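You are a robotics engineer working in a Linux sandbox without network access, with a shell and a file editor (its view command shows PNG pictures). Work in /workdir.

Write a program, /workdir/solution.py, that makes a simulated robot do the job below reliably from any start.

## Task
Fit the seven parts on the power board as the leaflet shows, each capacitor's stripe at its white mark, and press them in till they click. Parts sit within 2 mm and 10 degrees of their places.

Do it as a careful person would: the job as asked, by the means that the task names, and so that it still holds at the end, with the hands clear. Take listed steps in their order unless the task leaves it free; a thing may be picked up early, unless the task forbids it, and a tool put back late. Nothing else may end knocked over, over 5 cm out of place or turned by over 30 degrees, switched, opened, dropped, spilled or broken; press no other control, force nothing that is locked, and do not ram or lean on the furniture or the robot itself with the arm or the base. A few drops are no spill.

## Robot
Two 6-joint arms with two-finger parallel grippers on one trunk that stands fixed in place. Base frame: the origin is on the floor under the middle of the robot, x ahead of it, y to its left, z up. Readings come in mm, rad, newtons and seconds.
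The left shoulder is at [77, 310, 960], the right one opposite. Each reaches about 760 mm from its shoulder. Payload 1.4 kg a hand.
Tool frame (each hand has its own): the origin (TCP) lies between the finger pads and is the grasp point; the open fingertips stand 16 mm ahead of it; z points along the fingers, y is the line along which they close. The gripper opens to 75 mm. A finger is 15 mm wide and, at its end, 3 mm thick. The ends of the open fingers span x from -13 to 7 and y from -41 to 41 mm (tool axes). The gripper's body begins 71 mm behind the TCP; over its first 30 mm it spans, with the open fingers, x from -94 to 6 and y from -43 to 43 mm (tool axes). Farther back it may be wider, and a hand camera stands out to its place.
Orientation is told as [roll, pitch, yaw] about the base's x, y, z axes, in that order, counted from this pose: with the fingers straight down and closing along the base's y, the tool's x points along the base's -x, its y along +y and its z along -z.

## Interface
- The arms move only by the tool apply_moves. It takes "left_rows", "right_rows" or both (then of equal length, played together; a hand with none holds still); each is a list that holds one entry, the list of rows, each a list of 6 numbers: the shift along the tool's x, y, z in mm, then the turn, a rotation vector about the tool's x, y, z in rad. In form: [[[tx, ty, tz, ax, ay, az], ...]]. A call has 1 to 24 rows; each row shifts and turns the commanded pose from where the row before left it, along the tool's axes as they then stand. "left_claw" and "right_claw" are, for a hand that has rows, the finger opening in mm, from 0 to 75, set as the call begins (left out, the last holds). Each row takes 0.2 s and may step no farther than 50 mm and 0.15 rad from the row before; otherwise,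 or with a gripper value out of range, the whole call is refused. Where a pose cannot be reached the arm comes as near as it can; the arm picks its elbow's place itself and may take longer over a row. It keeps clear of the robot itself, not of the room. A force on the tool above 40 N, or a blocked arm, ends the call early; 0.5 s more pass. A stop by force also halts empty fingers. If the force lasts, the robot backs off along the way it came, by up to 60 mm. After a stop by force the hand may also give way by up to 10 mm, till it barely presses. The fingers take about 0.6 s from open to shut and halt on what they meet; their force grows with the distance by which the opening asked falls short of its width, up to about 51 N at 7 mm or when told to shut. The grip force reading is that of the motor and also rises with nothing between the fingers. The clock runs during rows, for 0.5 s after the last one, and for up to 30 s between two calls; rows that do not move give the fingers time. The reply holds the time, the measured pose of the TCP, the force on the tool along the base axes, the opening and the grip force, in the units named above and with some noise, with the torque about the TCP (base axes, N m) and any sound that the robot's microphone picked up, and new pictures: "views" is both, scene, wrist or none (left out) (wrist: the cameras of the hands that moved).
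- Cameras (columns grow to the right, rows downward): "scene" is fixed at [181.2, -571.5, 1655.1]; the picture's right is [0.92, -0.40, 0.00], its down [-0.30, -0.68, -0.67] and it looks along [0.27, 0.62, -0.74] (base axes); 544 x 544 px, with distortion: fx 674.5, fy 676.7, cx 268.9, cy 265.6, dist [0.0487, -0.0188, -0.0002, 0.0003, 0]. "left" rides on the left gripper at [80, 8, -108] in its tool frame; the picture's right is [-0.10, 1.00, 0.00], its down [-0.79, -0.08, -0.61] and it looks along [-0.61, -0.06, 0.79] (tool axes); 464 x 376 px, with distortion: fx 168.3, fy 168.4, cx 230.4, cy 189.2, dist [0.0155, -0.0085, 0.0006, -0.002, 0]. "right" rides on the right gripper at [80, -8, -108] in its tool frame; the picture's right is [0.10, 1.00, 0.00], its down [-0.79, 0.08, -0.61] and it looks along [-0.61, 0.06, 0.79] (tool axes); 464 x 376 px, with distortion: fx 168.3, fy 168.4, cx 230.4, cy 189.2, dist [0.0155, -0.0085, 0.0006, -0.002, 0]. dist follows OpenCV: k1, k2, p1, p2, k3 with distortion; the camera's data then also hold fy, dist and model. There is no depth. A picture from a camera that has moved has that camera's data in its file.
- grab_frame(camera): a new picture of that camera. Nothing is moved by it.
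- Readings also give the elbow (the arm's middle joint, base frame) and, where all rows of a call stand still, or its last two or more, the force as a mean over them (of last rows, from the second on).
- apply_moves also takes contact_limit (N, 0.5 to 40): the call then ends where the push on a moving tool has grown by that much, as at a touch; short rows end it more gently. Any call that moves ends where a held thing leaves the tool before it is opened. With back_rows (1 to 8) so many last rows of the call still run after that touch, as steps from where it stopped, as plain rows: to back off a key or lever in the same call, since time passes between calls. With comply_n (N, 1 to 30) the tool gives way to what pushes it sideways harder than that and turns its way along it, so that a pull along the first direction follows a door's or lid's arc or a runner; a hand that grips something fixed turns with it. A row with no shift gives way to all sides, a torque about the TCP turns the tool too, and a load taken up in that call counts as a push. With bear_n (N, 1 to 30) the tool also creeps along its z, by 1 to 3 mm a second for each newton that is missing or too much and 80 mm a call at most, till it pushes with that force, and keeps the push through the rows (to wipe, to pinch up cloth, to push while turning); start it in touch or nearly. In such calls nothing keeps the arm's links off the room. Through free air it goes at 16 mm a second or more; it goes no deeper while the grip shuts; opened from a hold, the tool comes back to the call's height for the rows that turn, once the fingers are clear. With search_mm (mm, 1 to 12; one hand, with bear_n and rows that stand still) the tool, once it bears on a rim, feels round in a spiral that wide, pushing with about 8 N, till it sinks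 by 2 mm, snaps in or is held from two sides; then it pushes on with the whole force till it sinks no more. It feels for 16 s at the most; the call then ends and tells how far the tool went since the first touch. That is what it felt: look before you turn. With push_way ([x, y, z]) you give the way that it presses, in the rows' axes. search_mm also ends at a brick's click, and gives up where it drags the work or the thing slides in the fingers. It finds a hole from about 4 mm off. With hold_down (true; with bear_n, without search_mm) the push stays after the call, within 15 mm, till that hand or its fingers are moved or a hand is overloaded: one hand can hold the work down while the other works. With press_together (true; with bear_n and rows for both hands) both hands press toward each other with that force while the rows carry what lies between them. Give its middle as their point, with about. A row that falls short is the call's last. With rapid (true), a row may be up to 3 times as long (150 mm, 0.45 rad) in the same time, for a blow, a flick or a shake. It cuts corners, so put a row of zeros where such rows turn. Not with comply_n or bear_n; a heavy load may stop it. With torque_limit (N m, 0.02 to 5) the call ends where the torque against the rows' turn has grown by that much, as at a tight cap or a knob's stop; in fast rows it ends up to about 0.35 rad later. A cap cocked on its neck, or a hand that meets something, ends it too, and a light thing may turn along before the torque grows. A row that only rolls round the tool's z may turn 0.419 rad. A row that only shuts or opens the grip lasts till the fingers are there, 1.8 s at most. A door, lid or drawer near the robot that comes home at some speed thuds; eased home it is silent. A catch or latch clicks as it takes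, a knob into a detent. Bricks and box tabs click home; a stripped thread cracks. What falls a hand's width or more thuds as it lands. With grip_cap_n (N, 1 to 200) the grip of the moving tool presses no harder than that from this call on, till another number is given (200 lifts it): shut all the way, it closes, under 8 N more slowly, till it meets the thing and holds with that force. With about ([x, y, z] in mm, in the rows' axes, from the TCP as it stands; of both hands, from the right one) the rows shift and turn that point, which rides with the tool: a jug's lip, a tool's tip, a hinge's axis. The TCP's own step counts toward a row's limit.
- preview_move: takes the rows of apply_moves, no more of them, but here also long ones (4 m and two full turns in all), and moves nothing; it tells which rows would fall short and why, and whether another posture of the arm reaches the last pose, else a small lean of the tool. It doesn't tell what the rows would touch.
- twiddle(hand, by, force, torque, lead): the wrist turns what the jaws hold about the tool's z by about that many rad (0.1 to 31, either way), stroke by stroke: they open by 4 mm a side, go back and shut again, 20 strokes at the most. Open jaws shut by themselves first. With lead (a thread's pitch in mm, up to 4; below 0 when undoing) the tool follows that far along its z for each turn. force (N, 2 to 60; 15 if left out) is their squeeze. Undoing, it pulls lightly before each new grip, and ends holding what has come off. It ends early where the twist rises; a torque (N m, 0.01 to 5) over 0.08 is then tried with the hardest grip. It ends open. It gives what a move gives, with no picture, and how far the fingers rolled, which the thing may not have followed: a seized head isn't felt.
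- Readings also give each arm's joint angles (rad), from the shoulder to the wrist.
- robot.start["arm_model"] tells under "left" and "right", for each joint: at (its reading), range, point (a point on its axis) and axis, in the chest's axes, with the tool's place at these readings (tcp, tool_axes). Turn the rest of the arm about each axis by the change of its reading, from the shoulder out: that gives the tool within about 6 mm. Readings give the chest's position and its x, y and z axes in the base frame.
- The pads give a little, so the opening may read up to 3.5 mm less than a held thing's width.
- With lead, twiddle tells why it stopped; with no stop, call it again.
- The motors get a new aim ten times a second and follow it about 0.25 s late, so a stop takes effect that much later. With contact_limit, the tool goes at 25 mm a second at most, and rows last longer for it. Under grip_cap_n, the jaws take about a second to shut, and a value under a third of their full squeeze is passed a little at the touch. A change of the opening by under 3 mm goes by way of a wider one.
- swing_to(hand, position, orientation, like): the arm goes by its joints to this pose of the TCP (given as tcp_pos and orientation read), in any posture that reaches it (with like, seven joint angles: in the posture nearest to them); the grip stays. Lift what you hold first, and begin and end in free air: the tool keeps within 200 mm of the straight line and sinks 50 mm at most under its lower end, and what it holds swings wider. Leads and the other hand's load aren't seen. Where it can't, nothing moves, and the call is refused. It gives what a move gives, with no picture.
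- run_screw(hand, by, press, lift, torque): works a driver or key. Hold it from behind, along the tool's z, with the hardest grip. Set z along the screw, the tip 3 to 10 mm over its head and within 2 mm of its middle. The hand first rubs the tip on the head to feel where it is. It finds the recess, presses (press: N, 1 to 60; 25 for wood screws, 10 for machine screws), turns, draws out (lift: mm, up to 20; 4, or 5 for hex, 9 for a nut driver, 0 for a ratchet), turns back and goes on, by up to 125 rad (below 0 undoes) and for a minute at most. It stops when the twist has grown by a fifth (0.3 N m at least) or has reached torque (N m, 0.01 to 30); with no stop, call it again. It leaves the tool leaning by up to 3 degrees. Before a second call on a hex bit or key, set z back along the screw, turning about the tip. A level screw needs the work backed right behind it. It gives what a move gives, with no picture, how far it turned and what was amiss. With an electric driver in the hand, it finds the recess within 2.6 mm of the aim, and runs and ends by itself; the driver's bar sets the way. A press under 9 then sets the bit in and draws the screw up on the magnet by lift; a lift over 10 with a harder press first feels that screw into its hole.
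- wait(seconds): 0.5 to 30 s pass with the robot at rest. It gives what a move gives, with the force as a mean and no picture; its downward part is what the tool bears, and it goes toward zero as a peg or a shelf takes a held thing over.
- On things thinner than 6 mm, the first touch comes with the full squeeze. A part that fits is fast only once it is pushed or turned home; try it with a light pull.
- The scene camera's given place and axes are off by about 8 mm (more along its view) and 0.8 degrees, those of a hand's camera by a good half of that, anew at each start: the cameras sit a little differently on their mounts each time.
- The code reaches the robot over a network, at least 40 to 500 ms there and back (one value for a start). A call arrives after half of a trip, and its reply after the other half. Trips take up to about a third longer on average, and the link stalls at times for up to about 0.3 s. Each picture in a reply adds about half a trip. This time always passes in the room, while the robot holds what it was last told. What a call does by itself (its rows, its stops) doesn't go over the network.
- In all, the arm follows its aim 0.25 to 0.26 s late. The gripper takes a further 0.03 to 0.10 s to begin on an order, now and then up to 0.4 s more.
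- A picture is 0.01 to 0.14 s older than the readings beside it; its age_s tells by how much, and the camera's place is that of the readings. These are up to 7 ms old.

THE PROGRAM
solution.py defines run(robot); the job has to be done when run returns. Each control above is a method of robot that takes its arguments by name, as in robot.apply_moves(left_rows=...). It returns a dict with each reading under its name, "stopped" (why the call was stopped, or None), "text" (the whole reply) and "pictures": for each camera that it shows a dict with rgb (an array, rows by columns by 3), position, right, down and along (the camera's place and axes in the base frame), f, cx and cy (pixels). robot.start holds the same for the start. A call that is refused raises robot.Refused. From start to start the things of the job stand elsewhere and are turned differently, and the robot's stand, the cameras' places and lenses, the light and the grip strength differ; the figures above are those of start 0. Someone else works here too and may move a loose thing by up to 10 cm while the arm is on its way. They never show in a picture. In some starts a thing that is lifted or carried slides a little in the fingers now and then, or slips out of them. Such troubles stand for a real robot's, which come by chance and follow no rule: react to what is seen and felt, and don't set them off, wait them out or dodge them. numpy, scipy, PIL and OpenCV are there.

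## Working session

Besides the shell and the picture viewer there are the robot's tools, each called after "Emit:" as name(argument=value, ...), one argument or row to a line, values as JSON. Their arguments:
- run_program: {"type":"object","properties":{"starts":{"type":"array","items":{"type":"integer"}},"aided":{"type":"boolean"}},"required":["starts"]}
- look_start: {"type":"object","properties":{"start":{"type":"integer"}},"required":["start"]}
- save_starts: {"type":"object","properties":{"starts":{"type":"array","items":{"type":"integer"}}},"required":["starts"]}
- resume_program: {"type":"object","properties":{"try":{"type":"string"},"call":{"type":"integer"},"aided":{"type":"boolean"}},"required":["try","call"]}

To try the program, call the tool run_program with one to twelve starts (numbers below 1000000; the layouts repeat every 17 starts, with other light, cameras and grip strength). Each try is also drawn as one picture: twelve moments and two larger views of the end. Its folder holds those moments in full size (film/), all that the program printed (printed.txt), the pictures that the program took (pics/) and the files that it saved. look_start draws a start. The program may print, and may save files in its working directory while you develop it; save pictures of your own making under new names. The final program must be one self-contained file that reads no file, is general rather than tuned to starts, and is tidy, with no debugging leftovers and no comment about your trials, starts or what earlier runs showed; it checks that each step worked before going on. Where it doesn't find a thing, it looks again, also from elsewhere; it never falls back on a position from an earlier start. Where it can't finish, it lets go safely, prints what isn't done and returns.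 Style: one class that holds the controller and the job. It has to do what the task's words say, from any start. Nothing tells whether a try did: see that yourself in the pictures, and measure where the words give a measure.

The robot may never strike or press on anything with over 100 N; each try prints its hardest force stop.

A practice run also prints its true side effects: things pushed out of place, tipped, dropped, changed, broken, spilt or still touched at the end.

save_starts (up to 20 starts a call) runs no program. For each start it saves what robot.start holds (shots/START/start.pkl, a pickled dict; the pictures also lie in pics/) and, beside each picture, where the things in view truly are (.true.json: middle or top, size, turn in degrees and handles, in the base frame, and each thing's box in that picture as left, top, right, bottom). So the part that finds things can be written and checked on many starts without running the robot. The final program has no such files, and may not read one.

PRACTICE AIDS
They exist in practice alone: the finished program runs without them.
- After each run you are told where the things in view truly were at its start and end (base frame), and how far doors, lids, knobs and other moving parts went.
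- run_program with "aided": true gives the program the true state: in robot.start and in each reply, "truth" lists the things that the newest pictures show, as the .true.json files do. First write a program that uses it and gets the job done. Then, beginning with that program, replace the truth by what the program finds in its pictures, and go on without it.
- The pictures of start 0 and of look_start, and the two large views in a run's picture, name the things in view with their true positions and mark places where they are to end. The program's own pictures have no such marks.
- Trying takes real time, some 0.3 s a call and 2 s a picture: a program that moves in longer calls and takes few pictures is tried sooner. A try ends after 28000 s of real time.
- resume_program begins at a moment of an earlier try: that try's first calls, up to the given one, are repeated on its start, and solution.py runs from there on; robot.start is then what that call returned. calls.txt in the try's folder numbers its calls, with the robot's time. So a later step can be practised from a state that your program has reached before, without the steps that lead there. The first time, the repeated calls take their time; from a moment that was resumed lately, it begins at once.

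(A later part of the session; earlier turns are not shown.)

```bash
cd /workdir; cat src/10_cam.py src/20_hand.py src/30_parts.py
```

```text
# ---------------------------------------------------------------- cameras

def blur(image, sigma):
    return cv2.GaussianBlur(image, (0, 0), sigma)


def make_lens(picture):
    """A camera's inner data, with the ray of every pixel."""
    matrix = np.array([[picture["f"], 0, picture["cx"]], [0, picture["fy"], picture["cy"]], [0, 0, 1.0]])
    dist = np.array(picture["dist"], float)
    rows, columns = picture["rgb"].shape[:2]
    grid = np.dstack(np.meshgrid(np.arange(columns), np.arange(rows))).reshape(-1, 1, 2).astype(float)
    rays = cv2.undistortPointsIter(grid, matrix, dist, None, None, (3, 20, 1e-6))
    straight = cv2.initUndistortRectifyMap(matrix, dist, None, matrix, (columns, rows), cv2.CV_32FC1)
    return Record(matrix=matrix, dist=dist, f=picture["f"], size=(columns, rows), straight=straight,
                  rays=rays.reshape(rows, columns, 2).astype(np.float32))


def balanced(view):
    return view.rgb / view.white.astype(np.float32)


def camera_pose(picture):
    axes = np.c_[picture["right"], picture["down"], picture["along"]]
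    return pose(Rotation.from_matrix(axes).as_matrix(), picture["position"])


def project(lens, camera, points):
    """Pixels of points; those behind the camera or far to its side get a place outside the picture."""
    local = (np.reshape(points, (-1, 3)) - camera[:3, 3]) @ camera[:3, :3]
    depth = np.maximum(local[:, 2], 1e-3)
    x, y = local[:, 0] / depth, local[:, 1] / depth
    k1, k2, p1, p2, k3 = lens.dist
    r = np.minimum(x * x + y * y, 3.6)
    gain = 1 + r * (k1 + r * (k2 + r * k3))
    pixels = np.c_[x * gain + 2 * p1 * x * y + p2 * (r + 2 * x * x), y * gain + p1 * (r + 2 * y * y) + 2 * p2 * x * y]
    pixels = pixels * lens.matrix[(0, 1), (0, 1)] + lens.matrix[:2, 2]
    pixels[r >= 3.6] = -999
    return pixels


def in_picture(lens, pixels, border=2):
    return ((pixels >= border) & (pixels <= np.array(lens.size) - 1 - border)).all(-1)


def fine_rays(lens, box, factor):
    """Rays through a grid that is factor times finer than the pixels of box (left, top, right, bottom)."""
    left, top, right, bottom = box
    return cv2.resize(lens.rays[top:bottom, left:right], None, fx=factor, fy=factor, interpolation=cv2.INTER_LINEAR)


def on_plane(rays, camera, height=0.0):
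    """Where rays meet a level plane: x, y and depth."""
    r = camera[:3, :3].astype(np.float32)
    way = [rays[..., 0] * r[i, 0] + rays[..., 1] * r[i, 1] + r[i, 2] for i in range(3)]
    depth = np.float32(height - camera[2, 3]) / np.minimum(way[2], -1e-3)
    return depth * way[0] + np.float32(camera[0, 3]), depth * way[1] + np.float32(camera[1, 3]), depth


def from_above(lens, camera, image, xs, ys, height):
    """The picture as a map of a level plane."""
    cells = np.c_[(xs[1] - xs[0], 0, 0), (0, ys[1] - ys[0], 0), (xs[0], ys[0], height) - camera[:3, 3]]
    warp = lens.matrix @ camera[:3, :3].T @ cells
    result = cv2.warpPerspective(cv2.remap(image, *lens.straight, cv2.INTER_LINEAR), warp, (len(xs), len(ys)),
                                 flags=cv2.INTER_LINEAR | cv2.WARP_INVERSE_MAP)
    result[warp[2, 0] * np.arange(len(xs)) + warp[2, 1] * np.arange(len(ys))[:, None] + warp[2, 2] < 1] = 0
    return result


def aimed_camera(target, distance, elevation, bearing, high, wide, spin):
    """A hand camera's place and its tool's axes, for a look at target. The angles are in degrees:
    high and wide tell where in the picture the target appears, spin rolls the hand about the line of sight."""
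    aim = rot_z(bearing * DEG) @ rot_y((elevation - 90) * DEG) @ DOWN
    return pose(aim @ rot_z(spin * DEG) @ rot_y((37.6 - high) * DEG) @ rot_x(wide * DEG), target - distance * aim[:, 2])


# ---------------------------------------------------------------- the board's print

PRINT_SCALE = 8
OUTLINES = [(0, 20, 31.7, 27.7), (-43, -26, 23.7, 15.7), (3, -26.3, 25.7, 16.3), (52.4, -28, 24, 14.8)]
RINGS = [(-44, 20, 11.85, 14.1), (44, 29, 7.35, 9.7), (44, 2, 7.35, 9.7)]
HOLES = [(-44, 25), (-44, 15), (-4, 30), (4, 30), (-9, 10), (9, 10), (44, 31.5), (44, 26.5), (44, 4.5), (44, -0.5),
         (-50.5, -26), (-35.5, -26), (-6, -27.5), (12, -27.5), (3, -32), (45, -28), (55, -28), (50, -32.5)]
CHIPS = [(-23, -8), (-18, -8), (27, -8), (27, 16), (27, 36)]


def draw_print():
    """The board's white print and pads, over 140 x 100 mm about its middle."""
    image = np.zeros((200 * PRINT_SCALE, 280 * PRINT_SCALE), np.uint8)

    def fill(points, shade):
        pixels = (np.array(points) + (70, 50)) * 2 * PRINT_SCALE - 0.5
        cv2.fillPoly(image, [np.round(pixels * 16).astype(np.int32)], shade, 8, 4)

    def arc(u, v, radius, half=math.pi):
        return [(u + radius * math.sin(a), v - radius * math.cos(a)) for a in np.linspace(-half, half, 60)]

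    def box(u, v, width, height):
        return [(u + a * width / 2, v + b * height / 2) for a, b in ((-1, -1), (1, -1), (1, 1), (-1, 1))]

    for u, v, width, height in OUTLINES:
        fill(box(u, v, width + 0.6, height + 0.6), 255)
        fill(box(u, v, width - 0.6, height - 0.6), 0)
    for u, v, radius, reach in RINGS:
        fill(arc(u, v, radius + 0.3), 255)
        fill(arc(u, v, radius - 0.3), 0)
        fill([(u, v)] + arc(u, v, reach, 55 * DEG), 255)
    for u, v in HOLES:
        fill(arc(u, v, 2.0), 170)
        fill(arc(u, v, 1.1), 0)
    for u, v in CHIPS:
        fill(box(u, v, 1.6, 3.2), 170)
    fill(arc(0, 3.5, 1.8), 190)
    return blur(cv2.resize(image, None, fx=0.5, fy=0.5, interpolation=cv2.INTER_AREA).astype(np.float32) / 255, 1.0)


PRINT = draw_print()


def search_print(lens, camera, red, reach, yaws, heights):
    """Coarse match of the print near where camera (its pose in the board's frame) expects it."""
    def detail(image):
        return blur(image, 1.2) - blur(image, 4)

    pattern = detail(cv2.resize(PRINT, (140, 100), interpolation=cv2.INTER_AREA))[10:-10, 6:-6]
    xs, ys = np.arange(-64 - reach, 64 + reach) + 0.5, np.arange(-40 - reach, 40 + reach) + 0.5
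    best = (-1.0, camera)
    for height, yaw in itertools.product(heights, yaws):
        trial = pose(rot_z(yaw), (0, 0, height)) @ camera
        seen = np.clip(detail(from_above(lens, trial, red, xs, ys, 0.0)), -0.03, 0.08)
        scores = cv2.matchTemplate(seen, pattern, cv2.TM_CCOEFF_NORMED)
        row, column = np.unravel_index(scores.argmax(), scores.shape)
        if scores.max() > best[0]:
            best = (scores.max(), shift(reach - column, reach - row) @ trial)
    return best[1]


def align_print(lens, camera, red, hidden, sigmas):
    """Refines the camera's pose in the board's frame. Gives it, its covariance and the match; None if unseen."""
    for sigma in np.repeat(sigmas, 2):
        u, v, depth = on_plane(lens.rays, camera)
        inside = (abs(u) < 64) & (abs(v) < 39) & ~hidden
        if inside.sum() < 500:
            return None
        left, top, width, height = cv2.boundingRect(inside.astype(np.uint8))
        crop = np.s_[top:top + height, left:left + width]
        mask = cv2.erode(inside[crop].astype(np.float32), np.ones((3, 3)), borderValue=0)
        near, wide, used = blur(mask, sigma) + 1e-6, blur(mask, 2 * sigma + 2) + 1e-6, mask > 0
        if used.sum() < 300:
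            return None

        def band(image):
            return (blur(image * mask, sigma) / near - blur(image * mask, 2 * sigma + 2) / wide)[used]

        u, v, _ = on_plane(fine_rays(lens, (left, top, left + width, top + height), 3), camera)
        drawn = cv2.remap(PRINT, (u + 70) * PRINT_SCALE - 0.5, (v + 50) * PRINT_SCALE - 0.5, cv2.INTER_LINEAR)
        drawn = blur(cv2.resize(drawn, (width, height), interpolation=cv2.INTER_AREA), 0.8)
        x, y, z = lens.rays[crop][..., 0], lens.rays[crop][..., 1], depth[crop]
        gy, gx = (g * np.float32(lens.f) for g in np.gradient(drawn))
        slopes = np.stack([band(s) for s in (gx / z, gy / z, -(gx * x + gy * y) / z, -gx * x * y - gy * (1 + y * y),
                                             gx * (1 + x * x) + gy * x * y, gy * x - gx * y)], 1).astype(float)
        expected, seen = band(drawn), band(red[crop])
        gain = expected @ seen / (expected @ expected + 1e-9)
        if gain < 0.02:
            return None
        miss = seen / gain - expected
        weight = 1 / (1 + (miss / 0.12) ** 2)
        normal = slopes.T @ (slopes * weight[:, None]) + 1e-6 * np.eye(6)
        camera = camera @ twist(np.linalg.solve(normal, slopes.T @ (miss * weight)))
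    match = expected @ seen / math.sqrt((expected @ expected) * (seen @ seen))
    return camera, inv(normal) * np.mean(weight * miss ** 2) * 40, match


# ---------------------------------------------------------------- the hand's shape, in its tool frame

TIP_Z, FLAT_X, PALM_Z = 15.5, 6.5, -62.0
FINGER_Z = np.array([PALM_Z, -52, -40, -30, -19, -9, 0, 6, 11, TIP_Z])
FINGER_BACK = np.array([-97, -82, -61, -49, -38, -28.5, -20, -14.5, -10, -5.5])
FINGER_THICK = np.array([23.5, 23.5, 19, 15, 10.5, 7, 4.7, 3.7, 3.2, 2.8])


def outside(*beyond):
    """The distance from a shape, given how far a point lies beyond its bounds in ways square to each other."""
    farthest = functools.reduce(np.maximum, beyond)
    return np.where(farthest > 0, np.sqrt(sum(np.maximum(part, 0) ** 2 for part in beyond)), farthest)


def box_distance(points, half):
    return outside(*(abs(points[..., k]) - half[k] for k in range(len(half))))


def box_points(half, spacing):
    """Points on the faces of a box about the origin."""
    grid = np.array(list(itertools.product(*(np.linspace(-h, h, math.ceil(2 * h / spacing) + 1) for h in half))))
    return grid[box_distance(grid, np.array(half)) > -1e-6]


def hand_boxes(hand, opening):
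    """Middles and half sizes of the palm, the motor, the camera's stalk and the camera."""
    side = SIDE[hand]
    return (np.array([(-45, 0, -82), (-44, 0, -150), (28, 4 * side, -118), (81, 8 * side, -114)], float),
            np.array([(52, max(46, opening / 2 + 24), 20), (29, 29, 50), (45, 9, 7), (15, 12, 15)], float))


def off_pad(x, z):
    """How far a point lies outside the outline of the fingers, seen along the line that they close on."""
    along = np.maximum(np.maximum(z - TIP_Z, PALM_Z - z), (np.interp(z, FINGER_Z, FINGER_BACK) - x) * 0.72)
    return outside(along, x - FLAT_X)


def finger_distance(points, opening):
    x, y, z = points[..., 0], abs(points[..., 1]) - opening / 2, points[..., 2]
    return outside(off_pad(x, z), np.maximum(-y, (y - np.interp(z, FINGER_Z, FINGER_THICK)) * 0.95))


def body_distance(points, hand, opening):
    return np.min([box_distance(points - middle, half) for middle, half in zip(*hand_boxes(hand, opening))], 0)


def hand_distance(points, hand, opening):
    return np.minimum(finger_distance(points, opening), body_distance(points, hand, opening))


def finger_points(opening):
    x = FLAT_X + (FINGER_BACK - FLAT_X) * np.array([0, 0.33, 0.67, 1])[:, None, None]
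    y = (opening / 2 + FINGER_THICK * np.array([0, 1, 0, 1])[:, None]) * np.array([1, 1, -1, -1])[:, None]
    return np.stack(np.broadcast_arrays(x, y, FINGER_Z), -1).reshape(-1, 3)


@functools.lru_cache(None)
def body_points(hand, opening):
    return np.vstack([middle + box_points(half, 36) for middle, half in zip(*hand_boxes(hand, opening))])


@functools.lru_cache(None)
def hand_points(hand, opening):
    return np.vstack([finger_points(opening), body_points(hand, opening)])


def arm_balls(hand, q):
    """Middles and radii of balls that cover the arm from its shoulder to its wrist."""
    _, shoulder, elbow, knuckle, wrist, _ = chain(hand, q)[0]
    middles = np.vstack([np.linspace(shoulder, elbow, 5), np.linspace(elbow, knuckle, 6)[1:],
                         (knuckle + wrist) / 2, wrist])
    return middles, np.array([55, 50, 50, 50, 62, 58, 52, 48, 46, 48, 48, 44.0])


# ---------------------------------------------------------------- the parts

# Each material's usual colour, and how much its brightness and its hue vary from face to face.
MATERIALS = dict(black=((0.16, 0.16, 0.18), 0.10, 0.02), blue=((0.16, 0.25, 0.55), 0.12, 0.08),
                 white=((0.75, 0.75, 0.75), 0.18, 0.03), metal=((0.58, 0.59, 0.61), 0.22, 0.03),
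                 yellow=((0.68, 0.56, 0.10), 0.16, 0.12), red=((0.6, 0.15, 0.1), 0.12, 0.08),
                 copper=((0.42, 0.22, 0.08), 0.13, 0.07), green=((0.18, 0.36, 0.17), 0.12, 0.07),
                 pink=((0.68, 0.48, 0.55), 0.2, 0.08))
OPPONENT = np.array([[1 / 3, 1 / 3, 1 / 3], [0.5, 0, -0.5], [-0.25, 0.5, -0.25]], np.float32)
PIN_LENGTH = 5.0
FACES, STRIPE = 16, 14


def slab(material, x, y, z):
    low, high = np.array([x, y, z], float).T
    return Record(material=material, axis=None, middle=(low + high) / 2, half=(high - low) / 2)


def rod(material, axis, middle, radius, length, stripe=0.0):
    half = np.full(3, float(radius))
    half[axis] = length / 2
    return Record(material=material, axis=axis, middle=np.array(middle, float), half=half, stripe=stripe)


def pinch(axis, faces, *patches):
    """Two faces across an axis, and the ranges along the other two axes where fingers find a hold on them."""
    spots = np.array([spot for patch in patches
                      for spot in itertools.product(*(np.arange(low + 0.5, high) for low, high in patch))])
    return Record(way=np.eye(3)[axis], width=faces[1] - faces[0], spots=np.insert(spots, axis, np.mean(faces), 1))


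def resting_ways(points, middle):
    """The directions in a part that can point up while it lies on a level face."""
    faces = ConvexHull(points - middle).equations
    feet = -faces[:, :3] * faces[:, 3:]
    steady = (feet @ faces[:, :3].T + faces[:, 3]).max(1) < 0.15
    ways = [UP]
    for face in sorted(faces[steady], key=lambda face: -face[3]):
        if all(angle_between(-face[:3], way) > 25 * DEG for way in ways):
            ways.append(-face[:3])
    return np.array(ways)


def make_kind(name, solids, pins, bodies, pinches, half_turn=False):
    """A part in its own frame: the origin is the middle of its seat and the axes are the board's.

    solids are what is seen of it, bodies the simpler shapes that bound it, pinches where it can be gripped."""
    solids = solids + [rod("metal", 2, (x, y, -2.2), 0.55, 4.4) for x, y in pins]
    tips = np.array([(x, y, -PIN_LENGTH) for x, y in pins])
    points = [tips]
    for body in bodies:
        surface = box_points(body.half, 5.5)
        if body.axis is not None:
            across = [k for k in range(3) if k != body.axis]
            surface[:, across] /= np.maximum(norm(surface[:, across], axis=1) / body.half[across[0]], 1)[:, None]
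        points.append(surface + body.middle)
    points = np.vstack(points)
    low, high = points[len(tips):].min(0), points[len(tips):].max(0)
    middle = (low + high) / 2
    materials = ["white" if face >= STRIPE else solid.material for solid in solids for face in range(FACES)]
    shades = [MATERIALS[material] for material in materials]
    return Record(name=name, solids=solids, tips=tips, bodies=bodies, points=points, half_turn=half_turn,
                  pinches=pinches,
                  middle=middle, half=(high - low) / 2, height=high[2], radius=norm(points - middle, axis=1).max(),
                  round=len(bodies) == 1 and bodies[0].axis is not None, rests=resting_ways(points, middle),
                  materials=np.array([list(MATERIALS).index(material) for material in materials]),
                  colours=np.array([colour for colour, _, _ in shades]) @ OPPONENT.T,
                  spreads=np.array([(light, hue, hue * 0.6) for _, light, hue in shades]))


def capacitor(name, material, radius, height, pitch):
    can = rod(material, 2, (0, 0, height / 2), radius, height, stripe=36 * DEG)
    return make_kind(name, [can, rod("metal", 2, (0, 0, height - 0.4), 0.76 * radius, 1.0)],
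                     [(0, -pitch / 2), (0, pitch / 2)], [can], [pinch(0, (-radius, radius), ((-2, 2), (0, height)))])


def barrel_jack():
    body, nose = slab("black", (-11, 8), (-6.5, 6.5), (0, 11)), rod("metal", 0, (9.4, 0, 6), 4.2, 3.2)
    solids = [body, nose, rod("black", 0, (10.6, 0, 6), 3.0, 1.0), slab("metal", (-8.6, -6.4), (-6.7, 6.7), (3, 11.2)),
              slab("white", (0.5, 4.5), (-2.6, -1.0), (10, 11.1))]
    return make_kind("barrel jack", solids, [(-7.4, 0), (2.6, 0), (-2.4, -4.5)], [body, nose],
                     [pinch(0, (-11, 11), ((-3, 3), (2, 10))), pinch(1, (-6.5, 6.5), ((-11, 8), (0, 11)))])


def ring_choke():
    base = slab("black", (-11, 11), (-7, 7), (0, 3))
    solids = [base]
    for angle in np.arange(14) * 360 / 14:
        wound = abs(math.sin(angle * DEG)) > 0.3
        x, z = 6.8 * math.sin(angle * DEG), 13.3 + 6.8 * math.cos(angle * DEG)
        solids.append(rod("copper" if wound else "green", 1, (x, 0, z), 3.7 if wound else 2.9, 9 if wound else 7))
    return make_kind("ring choke", solids, [(-7.5, 0), (7.5, 0)], [base, rod("copper", 1, (0, 0, 13.3), 10.5, 10)],
                     [pinch(0, (-10.7, 10.7), ((-5, 5), (11.3, 15.3)), ((-7, 7), (0, 3))),
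                      pinch(1, (-5, 5), ((-7, 7), (6, 21)))], half_turn=True)


def transformer():
    base, core = slab("black", (-13, 13), (-13, 13), (0, 3)), slab("black", (-14.8, 14.8), (-6.5, 6.5), (3.5, 24.8))
    winding = slab("yellow", (-10, 10), (-12, 12), (3.5, 20.5))
    solids = [base, core, winding, slab("yellow", (-15, 15), (-5, 5), (4, 25)), rod("red", 2, (0, -9.5, 20.6), 1.8, 0.8)]
    return make_kind("transformer", solids, [(-4, 10), (4, 10), (-9, -10), (9, -10)], [base, core, winding],
                     [pinch(0, (-15, 15), ((-6, 6), (4, 25))), pinch(1, (-12, 12), ((-10, 10), (4, 20)))])


def heat_sink():
    chip = slab("black", (-5, 5), (-7.5, -2.7), (0, 13.5))
    solids = [slab("metal", (-12, 12), (-2.7, 0.3), (0, 27)), chip, slab("metal", (-5, 5), (-4, -2.7), (13.5, 20.5)),
              rod("black", 1, (0, -4.8, 17.3), 2.6, 1.8)]
    solids += [slab("metal", (x - 0.7, x + 0.7), (0.3, 7.5), (0, 27)) for x in np.linspace(-11.3, 11.3, 6)]
    return make_kind("heat sink", solids, [(-9, -1.2), (9, -1.2), (0, -5.7)],
                     [slab("metal", (-12, 12), (-2.7, 7.5), (0, 27)), chip],
                     [pinch(0, (-12, 12), ((-2.7, 7.3), (0, 27))), pinch(1, (-7.5, 7.5), ((-5, 5), (0, 13)))])


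JACK, CHOKE, TRANSFORMER, HEAT_SINK = barrel_jack(), ring_choke(), transformer(), heat_sink()
SMALL_CAP = capacitor("small capacitor", "blue", 6.5, 21, 5)
LARGE_CAP = capacitor("large capacitor", "black", 11, 31, 10)
# The leaflet's steps: what goes where on the board.
LEAFLET = [(JACK, (52.4, -28)), (CHOKE, (-43, -26)), (SMALL_CAP, (44, 29)), (SMALL_CAP, (44, 2)),
           (TRANSFORMER, (0, 20)), (HEAT_SINK, (3, -26.3)), (LARGE_CAP, (-44, 20))]


def part_distance(kind, points):
    """Distance of points, given in the part's frame, from its body."""
    nearest = np.inf
    for body in kind.bodies:
        local, half = points - body.middle, body.half
        if body.axis is not None:
            across = [k for k in range(3) if k != body.axis]
            local = np.stack([norm(local[..., across], axis=-1), local[..., body.axis]], -1)
            half = half[[across[0], body.axis]]
        nearest = np.minimum(nearest, box_distance(local, half))
    return nearest


def fixture(frame, half):
    return Record(pose=frame, back=inv(frame), half=np.array(half, float))
```

```bash
cd /workdir; cat src/35_grasp.py src/40_fit.py src/45_map.py
```

```text
# ---------------------------------------------------------------- grasps

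GRASP = np.dtype([("tool", float, (4, 4)), ("width", float), ("area", float), ("centre", float, 3)])
APPROACH_ROOM, RELEASE_ROOM = 14.0, 8.0
BODY_MARGIN = 7.0
STAND_OFF, HOVER = 34.0, 45.0


def grasps_of(kind):
    """The ways to grip a part: the tool's pose in its frame, the opening, the area held and that area's centre."""
    found = []
    for hold, side, angle in itertools.product(kind.pinches, (1, -1), range(0, 360, 15)):
        across, along = side * hold.way, turn(hold.way * angle * DEG) @ UP
        axes, middle = np.c_[np.cross(across, along), across, along], hold.spots.mean(0)
        spots, points = (hold.spots - middle) @ axes, (kind.points - middle) @ axes
        wider = points[abs(points[:, 1]) > hold.width / 2 + 0.7]
        x, z = (grid.reshape(-1, 1) for grid in np.meshgrid(np.arange(-15, 18.1, 3) - 0.5, np.arange(-27, 3.1, 2)))
        held = np.clip((-off_pad(spots[:, 0] - x, spots[:, 2] - z) - 0.3) / 2.5, 0, 1)
        free = (off_pad(wider[:, 0] - x, wider[:, 2] - z) > 1.5).all(1)
        for k in np.flatnonzero(free & (held.sum(1) > 0.17 * min(len(spots), 200)) & (held.sum(1) > 14)):
            found.append((pose(axes, middle + axes @ (x[k, 0], 0, z[k, 0])), hold.width, held[k].sum(),
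                          held[k] @ hold.spots / held[k].sum()))
    return np.array(found, GRASP)


def spun(grasps, angles):
    """The grasps, turned about the part's own axis by each of the angles."""
    result = np.tile(grasps, (len(angles), 1))
    for row, angle in zip(result, angles):
        row["tool"], row["centre"] = pose(rot_z(angle)) @ row["tool"], row["centre"] @ rot_z(angle).T
    return result.ravel()


def hands_gap(hand, tools, openings, other, other_opening):
    """Distance of a hand, in a stack of poses that are given in the other's tool frame, from that other hand."""
    gaps = np.full(len(tools), np.inf)
    for opening in np.unique(openings):
        some = openings == opening
        for frames, one, two in ((tools[some], (hand, opening), (other, other_opening)),
                                 (inv(tools[some]), (other, other_opening), (hand, opening))):
            fingers, body = carry(frames, finger_points(one[1])), carry(frames, body_points(*one))
            gaps[some] = np.min([gaps[some], finger_distance(fingers, two[1]).min(1),
                                 body_distance(np.hstack([fingers, body]), *two).min(1) - 2 * BODY_MARGIN], 0)
    return gaps


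# ---------------------------------------------------------------- drawing a part and fitting it to pictures

NOISE = np.array([0.06, 0.035, 0.025], np.float32)
PICTURE_BLUR = 0.85
EVIDENCE = 0.15
SCAN_STEP = 1.4


def ray_ways(rays, camera):
    r = camera[..., None, None, :3, :3].astype(np.float32)
    return [rays[..., 0] * r[..., k, 0] + rays[..., 1] * r[..., k, 1] + r[..., k, 2] for k in range(3)]


def cast(solids, rays, camera):
    """Depth and face number where each ray meets the solids; camera, or a stack of them, is given in their frame."""
    way = ray_ways(rays, camera)
    per = [1 / np.where(abs(w) < 1e-6, np.float32(1e-6), w) for w in way]
    span = [abs(p) for p in per]
    depth, label = np.full(way[0].shape, np.inf, np.float32), np.full(way[0].shape, -1, np.int16)
    for number, solid in enumerate(solids):
        offset = np.moveaxis(np.float32(solid.middle - camera[..., None, None, :3, 3]), -1, 0)
        half = solid.half.tolist()
        axes = range(3) if solid.axis is None else [solid.axis]
        enter = [offset[k] * per[k] - half[k] * span[k] for k in axes]
        leave = [near + 2 * half[k] * span[k] for near, k in zip(enter, axes)]
        if solid.axis is not None:
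            i, j = (k for k in range(3) if k != solid.axis)
            square = way[i] * way[i] + way[j] * way[j] + 1e-9
            aside = way[i] * offset[j] - way[j] * offset[i]
            inside = half[i] ** 2 * square - aside * aside
            middle, chord = (way[i] * offset[i] + way[j] * offset[j]) / square, np.sqrt(abs(inside)) / square
            chord = np.copysign(chord, inside)
            enter.append(middle - chord)
            leave.append(middle + chord)
        near = functools.reduce(np.maximum, enter)
        hit = (near < functools.reduce(np.minimum, leave)) & (near < depth) & (near > 0)
        face = (near == enter[1])[hit].astype(np.int16)
        if solid.axis is None:
            face[(near == enter[2])[hit]] = 2
        elif half[i] > 4:
            face += face * (3 * np.clip(aside[hit] / np.sqrt(square[hit]) / half[i] + 1, 0, 1.99)).astype(np.int16)
            if solid.stripe:
                x, y, z = ((near * way[k] - offset[k])[hit] for k in range(3))
                striped = (y * math.tan(solid.stripe) < -abs(x)) & (z > 0.01 - half[2])
                face[striped] = STRIPE + (face[striped] > 0)
        depth[hit], label[hit] = near[hit], face + number * FACES
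    return depth, label


def finger_depth(rays, camera, opening, grow):
    """Depth at which rays meet the fingers, grown by a margin; camera is given in the tool's frame."""
    way, depth = np.stack(ray_ways(rays, camera)), np.full(rays.shape[:2], np.inf, np.float32)
    for side, (thick, slope, front) in itertools.product((1, -1), ((4.9, 0.16, TIP_Z), (2.5, 0.42, -5))):
        planes = np.array([(1, 0, 0, FLAT_X), (0, 0, 1, front), (0, 0, -1, 100), (-0.72, 0, 0.69, 14.6),
                           (0, -side, 0, -opening / 2), (0, side, slope, opening / 2 + thick)])
        planes[:, 3] += grow * np.array([1, 1, 1, 1, 0.3, 1])
        rate = np.tensordot(planes[:, :3].astype(np.float32), way, 1)
        reach = np.float32(planes[:, 3] - planes[:, :3] @ camera[:3, 3])[:, None, None] / (rate + 1e-9)
        near, far = np.where(rate < 0, reach, 0).max(0), np.where(rate < 0, np.inf, reach).min(0)
        depth = np.where(near < far, np.minimum(depth, near), depth)
    return depth


def spread_over(image, known, sigma=1.5):
    """Fills in an image from its known pixels."""
    total = weight = 0
    known = known.astype(np.float32)
    for scale, share in ((1, 1), (2.5, 1e-2), (8, 1e-4)):
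        total = total + share * blur(image * known[..., None], sigma * scale)
        weight = weight + share * blur(known, sigma * scale)
    return (total + 1e-9 * image) / (weight[..., None] + 1e-9)


def ray_grid(half, f, factor=1):
    steps = ((np.arange((2 * half + 1) * factor) + 0.5) / factor - 0.5 - half) / f
    return np.dstack(np.meshgrid(steps, steps)).astype(np.float32)


def make_shot(view, camera, centre, radius, step):
    """What a camera at the same place would show that looks straight at a ball, with pixels of at least step mm."""
    local = (centre - camera[:3, 3]) @ camera[:3, :3]
    turned = pose(turn_between(UP, local))
    grain = norm(local) / view.lens.f * max(local[2] / norm(local), 0.4) ** 1.5
    step = max(step, 0.9 * grain)
    half, f = math.ceil(radius / step) + 2, norm(local) / step
    rays = ray_grid(half, f)
    pixels = project(view.lens, inv(turned), np.dstack([rays, np.ones(rays.shape[:2])])).reshape(rays.shape)
    smooth = 0.5 * math.sqrt(max((step / grain) ** 2 - 1, 0.1))
    rgb = cv2.remap(blur(balanced(view), smooth), pixels.astype(np.float32), None, cv2.INTER_CUBIC)
    return Record(view=view, camera=camera @ turned, turned=turned, f=f, half=half, step=step, rays=rays,
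                  fine=ray_grid(half, f, 2), rgb=rgb, image=rgb @ OPPONENT.T, ground=None, weight=min(step / grain, 1.5),
                  blur=math.hypot(PICTURE_BLUR, smooth) * grain / step, slip=0.7,
                  cover=np.full(rays.shape[:2], np.inf, np.float32), usable=in_picture(view.lens, pixels, 1))


def ground_of(shot, known):
    """What a shot would show without the things in it, given the pixels that show bare ground."""
    filled = np.where(known[..., None], shot.image, spread_over(shot.image, known))
    return cv2.medianBlur(filled.astype(np.float32), 5)


def misfit(difference, spread=NOISE):
    return np.log1p(((difference / spread) ** 2).sum(-1) / 6)


def scan(kind, turns, shots, centre, offsets):
    """Rates a part in each of the turns with its middle at centre plus each of the offsets. More is better."""
    frames = np.array([pose(rotation, centre - rotation @ kind.middle) for rotation in turns])
    used, total = np.unique(kind.materials), 0
    for shot in shots:
        gains = []
        for colour, light, hue in (list(MATERIALS.values())[number] for number in used):
            spread = np.hypot(NOISE, (light, hue, 0.6 * hue))
            gains.append(misfit(shot.image - shot.ground) - misfit(shot.image - OPPONENT @ colour, spread) - 0.15)
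        gains = np.clip(gains, -1, 1).astype(np.float32) * (shot.usable & (shot.cover > shot.f * shot.step + kind.radius))
        size = min(math.ceil(kind.radius / shot.step), shot.half)
        label = cast(kind.solids, ray_grid(size, shot.f), inv(frames) @ shot.camera)[1]
        drawn = np.where(label < 0, -1, kind.materials[label])[:, None] == used[:, None, None]
        local = (centre + offsets - shot.camera[:3, 3]) @ shot.camera[:3, :3]
        moves = np.rint(local[..., :2] / local[..., 2:] * shot.f).astype(int)
        reach = abs(moves).max()
        rim = reach + size - shot.half
        gains = np.pad(gains, ((0, 0), (rim, rim), (rim, rim))) if rim >= 0 else gains[:, -rim:rim, -rim:rim]
        windows = np.lib.stride_tricks.sliding_window_view(gains, drawn.shape[1:]).reshape((2 * reach + 1) ** 2, -1)
        scores = drawn.reshape(len(frames), -1).astype(np.float32) @ windows.T
        cells = (moves[..., 1] + reach) * (2 * reach + 1) + moves[..., 0] + reach
        total = total + shot.step ** 2 * np.take_along_axis(scores, np.broadcast_to(cells, (len(frames), cells.shape[-1])), 1)
    return total / len(shots)


def compare(kind, frame, shot, soften=0.0, slopes=True):
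    """Draws a part into a shot with the colours that fit best. Gives the cost and its normal equations."""
    depth, label = cast(kind.solids, shot.fine, inv(frame) @ shot.camera)
    size = len(shot.rays)
    result = Record(cost=0.0, normal=np.zeros((6, 6)), pull=np.zeros(6), area=0, miss=1.0)
    present = np.bincount(label.ravel() + 1, minlength=1) > 0
    present[0] = True
    faces = np.flatnonzero(present[1:])
    if not len(faces):
        return result
    pixel = (np.arange(2 * size)[:, None] // 2 * size + np.arange(2 * size) // 2) * (len(faces) + 1)
    shares = np.bincount((pixel + np.cumsum(present)[label + 1] - 1).ravel(), minlength=size * size * (len(faces) + 1))
    shares = blur(shares.reshape(size, size, -1).astype(np.float32) / 4, math.hypot(shot.blur, soften))
    behind, shares = shares[..., :1], shares[..., 1:]
    depth = np.minimum(np.minimum(depth[::2, ::2], depth[1::2, 1::2]), np.minimum(depth[::2, 1::2], depth[1::2, ::2]))
    hidden = (shot.cover < depth) | (shot.cover < np.inf) & (behind[..., 0] > 0.1)
    usable = blur((shot.usable & ~hidden).astype(np.float32), 0.5 + soften) > 0.85
    ground = shot.ground
    if ground is None:
        known = (behind[..., 0] > 0.98) & usable
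        ground = np.where(known[..., None], shot.image, spread_over(shot.image, known))
    image, ground = (blur(a, soften) if soften else a for a in (shot.image, ground))
    near = usable & (behind[..., 0] < 0.99)
    if near.sum() < 10:
        return result
    share, wanted = shares[near], (image - behind * ground)[near]
    usual, stiff = kind.colours[faces], 6 * (NOISE / kind.spreads[faces]) ** 2
    weight = np.ones(len(share), np.float32)
    for _ in range(2):
        gram, target = share.T @ (share * weight[:, None]), (share * weight[:, None]).T @ wanted
        systems = gram + stiff.T[:, :, None] * np.eye(len(faces))
        colours = np.linalg.solve(systems, (target + stiff * usual).T[..., None])[..., 0].T.astype(np.float32)
        miss = (wanted - share @ colours) / NOISE
        weight = 1 / (1 + (miss ** 2).sum(1) / 6)
    odd_colours = (stiff * ((colours - usual) / NOISE) ** 2).sum()
    result.cost = shot.weight * (6 * (-np.log(weight) - misfit((image - ground)[near])).sum() + odd_colours)
    result.area, result.miss = near.sum(), float(-np.log(weight).mean())
    result.drawn = (shares @ colours + behind * ground, usable)  #DBG
    if slopes:
        gy, gx = ((a - b * ground)[near] * (shot.f / NOISE)
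                  for a, b in zip(np.gradient(shares @ colours, axis=(0, 1)), np.gradient(1 - behind, axis=(0, 1))))
        solid = depth < np.inf
        z = (blur(np.where(solid, depth, 0), 1.0 + soften) / (blur(solid.astype(np.float32), 1.0 + soften) + 1e-12))[near]
        z = np.maximum(z, 20)[:, None]
        x, y = shot.rays[near].T[..., None]
        push = np.stack([gx / z, gy / z, -(gx * x + gy * y) / z], -1) @ shot.camera[:3, :3].T
        lever = carry(shot.camera, np.c_[x * z, y * z, z]) - carry(frame, kind.middle)
        slope = -np.concatenate([push, np.cross(lever[:, None], push)], -1)
        for k in range(3):
            weighted = slope[:, k] * weight[:, None]
            shared = share.T @ weighted
            result.normal += shot.weight * (slope[:, k].T @ weighted - shared.T @ np.linalg.solve(systems[k], shared))
            result.pull += shot.weight * weighted.T @ miss[:, k]
    return result


def nudged(kind, frame, step):
    """A part's pose after a small shift and a turn about its middle, both along the world's axes."""
    middle = carry(frame, kind.middle)
    return pose(None, middle + step[:3]) @ pose(turn(step[3:])) @ pose(None, -middle) @ frame


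def apart(kind, frame, other):
    """The step that takes a part from the pose other to the pose frame."""
    return np.r_[carry(frame, kind.middle) - carry(other, kind.middle), turn_of(frame[:3, :3] @ other[:3, :3].T)]


def trusting(*spreads):
    return np.diag(1 / np.square(spreads))


def refine(kind, frame, shots, prior, softens):
    """Fits a part's pose to shots, each of which may be off by its slip.

    prior tells, for a pose, the step by which it is off from what is expected and the information on that."""
    slips = np.zeros((len(shots), 3))
    stiff = np.repeat([1 / shot.slip ** 2 for shot in shots], 3)
    for soften in softens:
        off, trust = prior(frame)
        normal, pull = np.diag(np.r_[[0.03] * 3, [6.0] * 3, stiff]), np.r_[-trust @ off, -stiff * slips.ravel()]
        normal[:6, :6] += trust
        for number, shot in enumerate(shots):
            fit = compare(kind, pose(None, slips[number]) @ frame, shot, soften)
            spread = np.c_[np.eye(6), np.kron(np.eye(len(shots))[number], np.eye(6, 3))]
            normal += EVIDENCE / (1 + soften ** 2) * spread.T @ fit.normal @ spread
            pull += EVIDENCE / (1 + soften ** 2) * spread.T @ fit.pull
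        step = np.linalg.solve(normal, pull)
        step *= 1.25 / max(1, norm(step[:3]) / 3, norm(step[3:6]) / 0.25)
        frame, slips = nudged(kind, frame, step[:6]), slips + step[6:].reshape(-1, 3)
    fits = [compare(kind, pose(None, slip) @ frame, shot, slopes=False) for slip, shot in zip(slips, shots)]
    (off, trust), area = prior(frame), sum(fit.area for fit in fits)
    return Record(kind=kind, pose=frame, slips=slips, spread=inv(normal)[:6, :6], area=area,
                  cost=EVIDENCE * sum(fit.cost for fit in fits) + off @ trust @ off + stiff @ slips.ravel() ** 2,
                  miss=sum(fit.miss * fit.area for fit in fits) / area if area else 9.0)


def resting(kind, frame):
    """The turn about a level axis by which a part is off from lying flat, and the heights it could lie at."""
    up = frame[2, :3]
    way = kind.rests[(kind.rests @ up).argmax()]
    if kind.round and abs(way[2]) < 0.5:
        way = unit(up * (1, 1, 0))
    above = ((kind.middle - kind.points) @ way).max()
    heights = [TABLE_Z + above, BLOCK_Z + above] + [BLOCK_Z + kind.middle[2]] * bool(way[2] > 0.99)
    return turn_of(turn_between(UP, frame[:3, :3] @ way)), np.array(heights)


def lying_prior(kind, tilt, drop):
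    """Expects a part to lie flat on the table or on a block, but gives way where it plainly doesn't."""
    def prior(frame):
        lean, heights = resting(kind, frame)
        gaps = carry(frame, kind.middle)[2] - heights
        off = np.r_[0, 0, gaps[abs(gaps).argmin()], lean]
        lean_spread, drop_spread = math.hypot(tilt, norm(lean) / 4), math.hypot(drop, off[2] / 3)
        return off, trusting(1e3, 1e3, drop_spread, lean_spread, lean_spread, 1e3)
    return prior


def centred(kind, grip, grasp):
    """A part's pose in the hand, once the fingers have brought it to their middle and squared it up."""
    way = grip[1, :3] * (1, 1, 0) if kind.round else grasp["tool"][:3, 1]
    centre = carry(grip, grasp["centre"])
    return pose(turn_between(grip[:3, :3] @ way, (0, 1, 0)), centre * (1, 0, 1)) @ pose(None, -centre) @ grip


def holding_prior(kind, grip, slide, tilt, spin):
    """Expects a part near a pose in the hand; the fingers leave it free to slide and tilt between them."""
    spread = np.diag(np.square([slide, 0.6, slide, 0.012, tilt, 0.012]))
    spread[3:, 3:] += kind.round * spin ** 2 * np.outer(grip[:3, 2], grip[:3, 2])
    trust = inv(spread)
    return lambda frame: (apart(kind, frame, grip), trust)


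def distinct(fits, count):
    """The best of the fits that differ from each other."""
    kept = []
    for fit in sorted(fits, key=lambda fit: fit.cost):
        if len(kept) < count and not any(alike(fit, other) for other in kept):
            kept.append(fit)
    return kept


def alike(fit, other, angle=27 * DEG):
    if fit.kind is not other.kind:
        return False
    steps = [apart(fit.kind, fit.pose @ pose(rot_z(spin)), other.pose) for spin in (0, math.pi)[:1 + fit.kind.half_turn]]
    return any(norm(step[:3]) < 7 and norm(step[3:]) < angle for step in steps)


def lying_guesses(kind, shots, centre, reach, count):
    """The likeliest ways in which a part of this kind lies near centre."""
    ways = list(kind.rests)
    if kind.round:
        ways = [UP, -UP] + [rot_z(spin * DEG) @ (1, 0, 0) for spin in range(0, 360, 60)]
    turns = np.array([rot_z(yaw * DEG) @ turn_between(way, UP) for way in ways for yaw in range(0, 360, 20)])
    steps = np.arange(-reach, reach + 0.1, SCAN_STEP)
    level = np.array([(x, y, 0) for x in steps for y in steps if math.hypot(x, y) <= reach])
    heights = np.repeat([resting(kind, pose(rotation))[1][[0, 1, -1]] for rotation in turns[::18]], 18, 0)
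    heights[:, 2] = np.where(heights[:, 2] == heights[:, 1], heights[:, :2].mean(1), heights[:, 2])
    offsets = (level + (heights - centre[2])[..., None, None] * UP).reshape(len(turns), -1, 3)
    scores = scan(kind, turns, shots, centre, offsets)
    return distinct([Record(kind=kind, cost=-row.max(), pose=pose(rotation, centre + moves[row.argmax()] - rotation @ kind.middle))
                     for rotation, moves, row in zip(turns, offsets, scores) if row.max() > 0.6 * scores.max()], count)


# ---------------------------------------------------------------- maps of the table

HOLDER, BLOCKS = ("holder", "tabs"), ("first block", "second block")
MAP_STEP = 2.0
MAP_X, MAP_Y = np.arange(170, 860, MAP_STEP), np.arange(-520, 520, MAP_STEP)


def ramp(values, low, high):
    return np.clip((values - low) / (high - low), 0, 1)


def white_of(rgb, usual):
    """The pixel values that white would have, judged by the pink of the blocks; usual if they aren't in view."""
    small = cv2.resize(rgb, None, fx=0.5, fy=0.5, interpolation=cv2.INTER_AREA)
    r, g, b = np.log(small + 4.0).transpose(2, 0, 1)
    pink = ((r + b) / 2 - g > 0.12) & (abs(r - b - 0.15) < 0.5) & (g > 4.1)
    pixels = small[cv2.erode(pink.astype(np.uint8), np.ones((3, 3))) > 0].astype(float)
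    if len(pixels) < 40:
        return usual
    return np.median(pixels[pixels[:, 1] >= np.median(pixels[:, 1])], 0) / MATERIALS["pink"][0]


def hues(rgb):
    """Brightness, green over red and blue over green of each pixel of a balanced picture."""
    r, g, b = np.log(np.maximum(rgb, 0) + 0.02).transpose(2, 0, 1)
    return rgb.mean(2), g - r, b - g


def teal_share(rgb):
    light, green, blue = hues(rgb)
    return (ramp(green, 0.1, 0.2) * ramp(blue, -0.2, -0.1) * ramp(blue - 0.15 * green, 0.34, 0.24)
            * ramp(light, 0.05, 0.1))


def pink_share(rgb):
    light, green, blue = hues(rgb)
    return ramp(green, -0.12, -0.2) * ramp(blue, -0.08, 0.0) * ramp(blue, 0.45, 0.35) * ramp(light, 0.12, 0.2)


def bare_share(rgb):
    return np.maximum(teal_share(rgb), pink_share(rgb))


def board_share(rgb):
    _, green, blue = hues(rgb)
    return ramp(green, 0.05, 0.15) * ramp(blue, -0.1, -0.2)


def paper_share(rgb):
    light, green, blue = hues(rgb)
    return ramp(light, 0.36, 0.48) * ramp(abs(green), 0.2, 0.12) * ramp(abs(blue), 0.25, 0.15)


def mean_seen(maps):
    return (np.nansum(maps, 0) / np.maximum(np.isfinite(maps).sum(0), 1)).astype(np.float32)


def best_box(evidence, length, width, yaws, rims=(10, 10, 10)):
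    """The rectangle of a map that holds the most evidence against that on its rims (front, back, ends).

    Gives its contrast and its pose, whose y runs along its length."""
    def mean_over(image, along, across, offset=0.0):
        size = round(along / MAP_STEP / 2) * 2 + 1, round(across / MAP_STEP / 2) * 2 + 1
        total = cv2.boxFilter(image, -1, size[::-1], normalize=False, borderType=cv2.BORDER_CONSTANT)
        return np.roll(total, -round(offset / MAP_STEP), 1), size[0] * size[1]

    front, back, ends = rims
    middle, best = np.array([len(MAP_X) - 1, len(MAP_Y) - 1]) / 2, (-1.0, None)
    for yaw in yaws:
        spin = rot_z(yaw)[:2, :2]
        warp = np.c_[spin, middle - spin @ (middle + (100, 0))]
        turned = cv2.warpAffine(evidence, warp, (len(MAP_X) + 200, len(MAP_Y)), flags=cv2.INTER_LINEAR | cv2.WARP_INVERSE_MAP)
        inner, cells = mean_over(turned, length, width)
        outer, more = mean_over(turned, length + 2 * ends, width + front + back, (back - front) / 2)
        score = inner / cells - (outer - inner) / (more - cells)
        row, column = np.unravel_index(score.argmax(), score.shape)
        if score.max() > best[0]:
            x, y = warp @ (column, row, 1) * MAP_STEP + (MAP_X[0], MAP_Y[0])
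            best = (score.max(), pose(rot_z(yaw), (x, y, TABLE_Z)))
    return best


def map_points(height=TABLE_Z):
    x, y = np.meshgrid(MAP_X, MAP_Y)
    return np.dstack([x, y, np.full(x.shape, height)])
```

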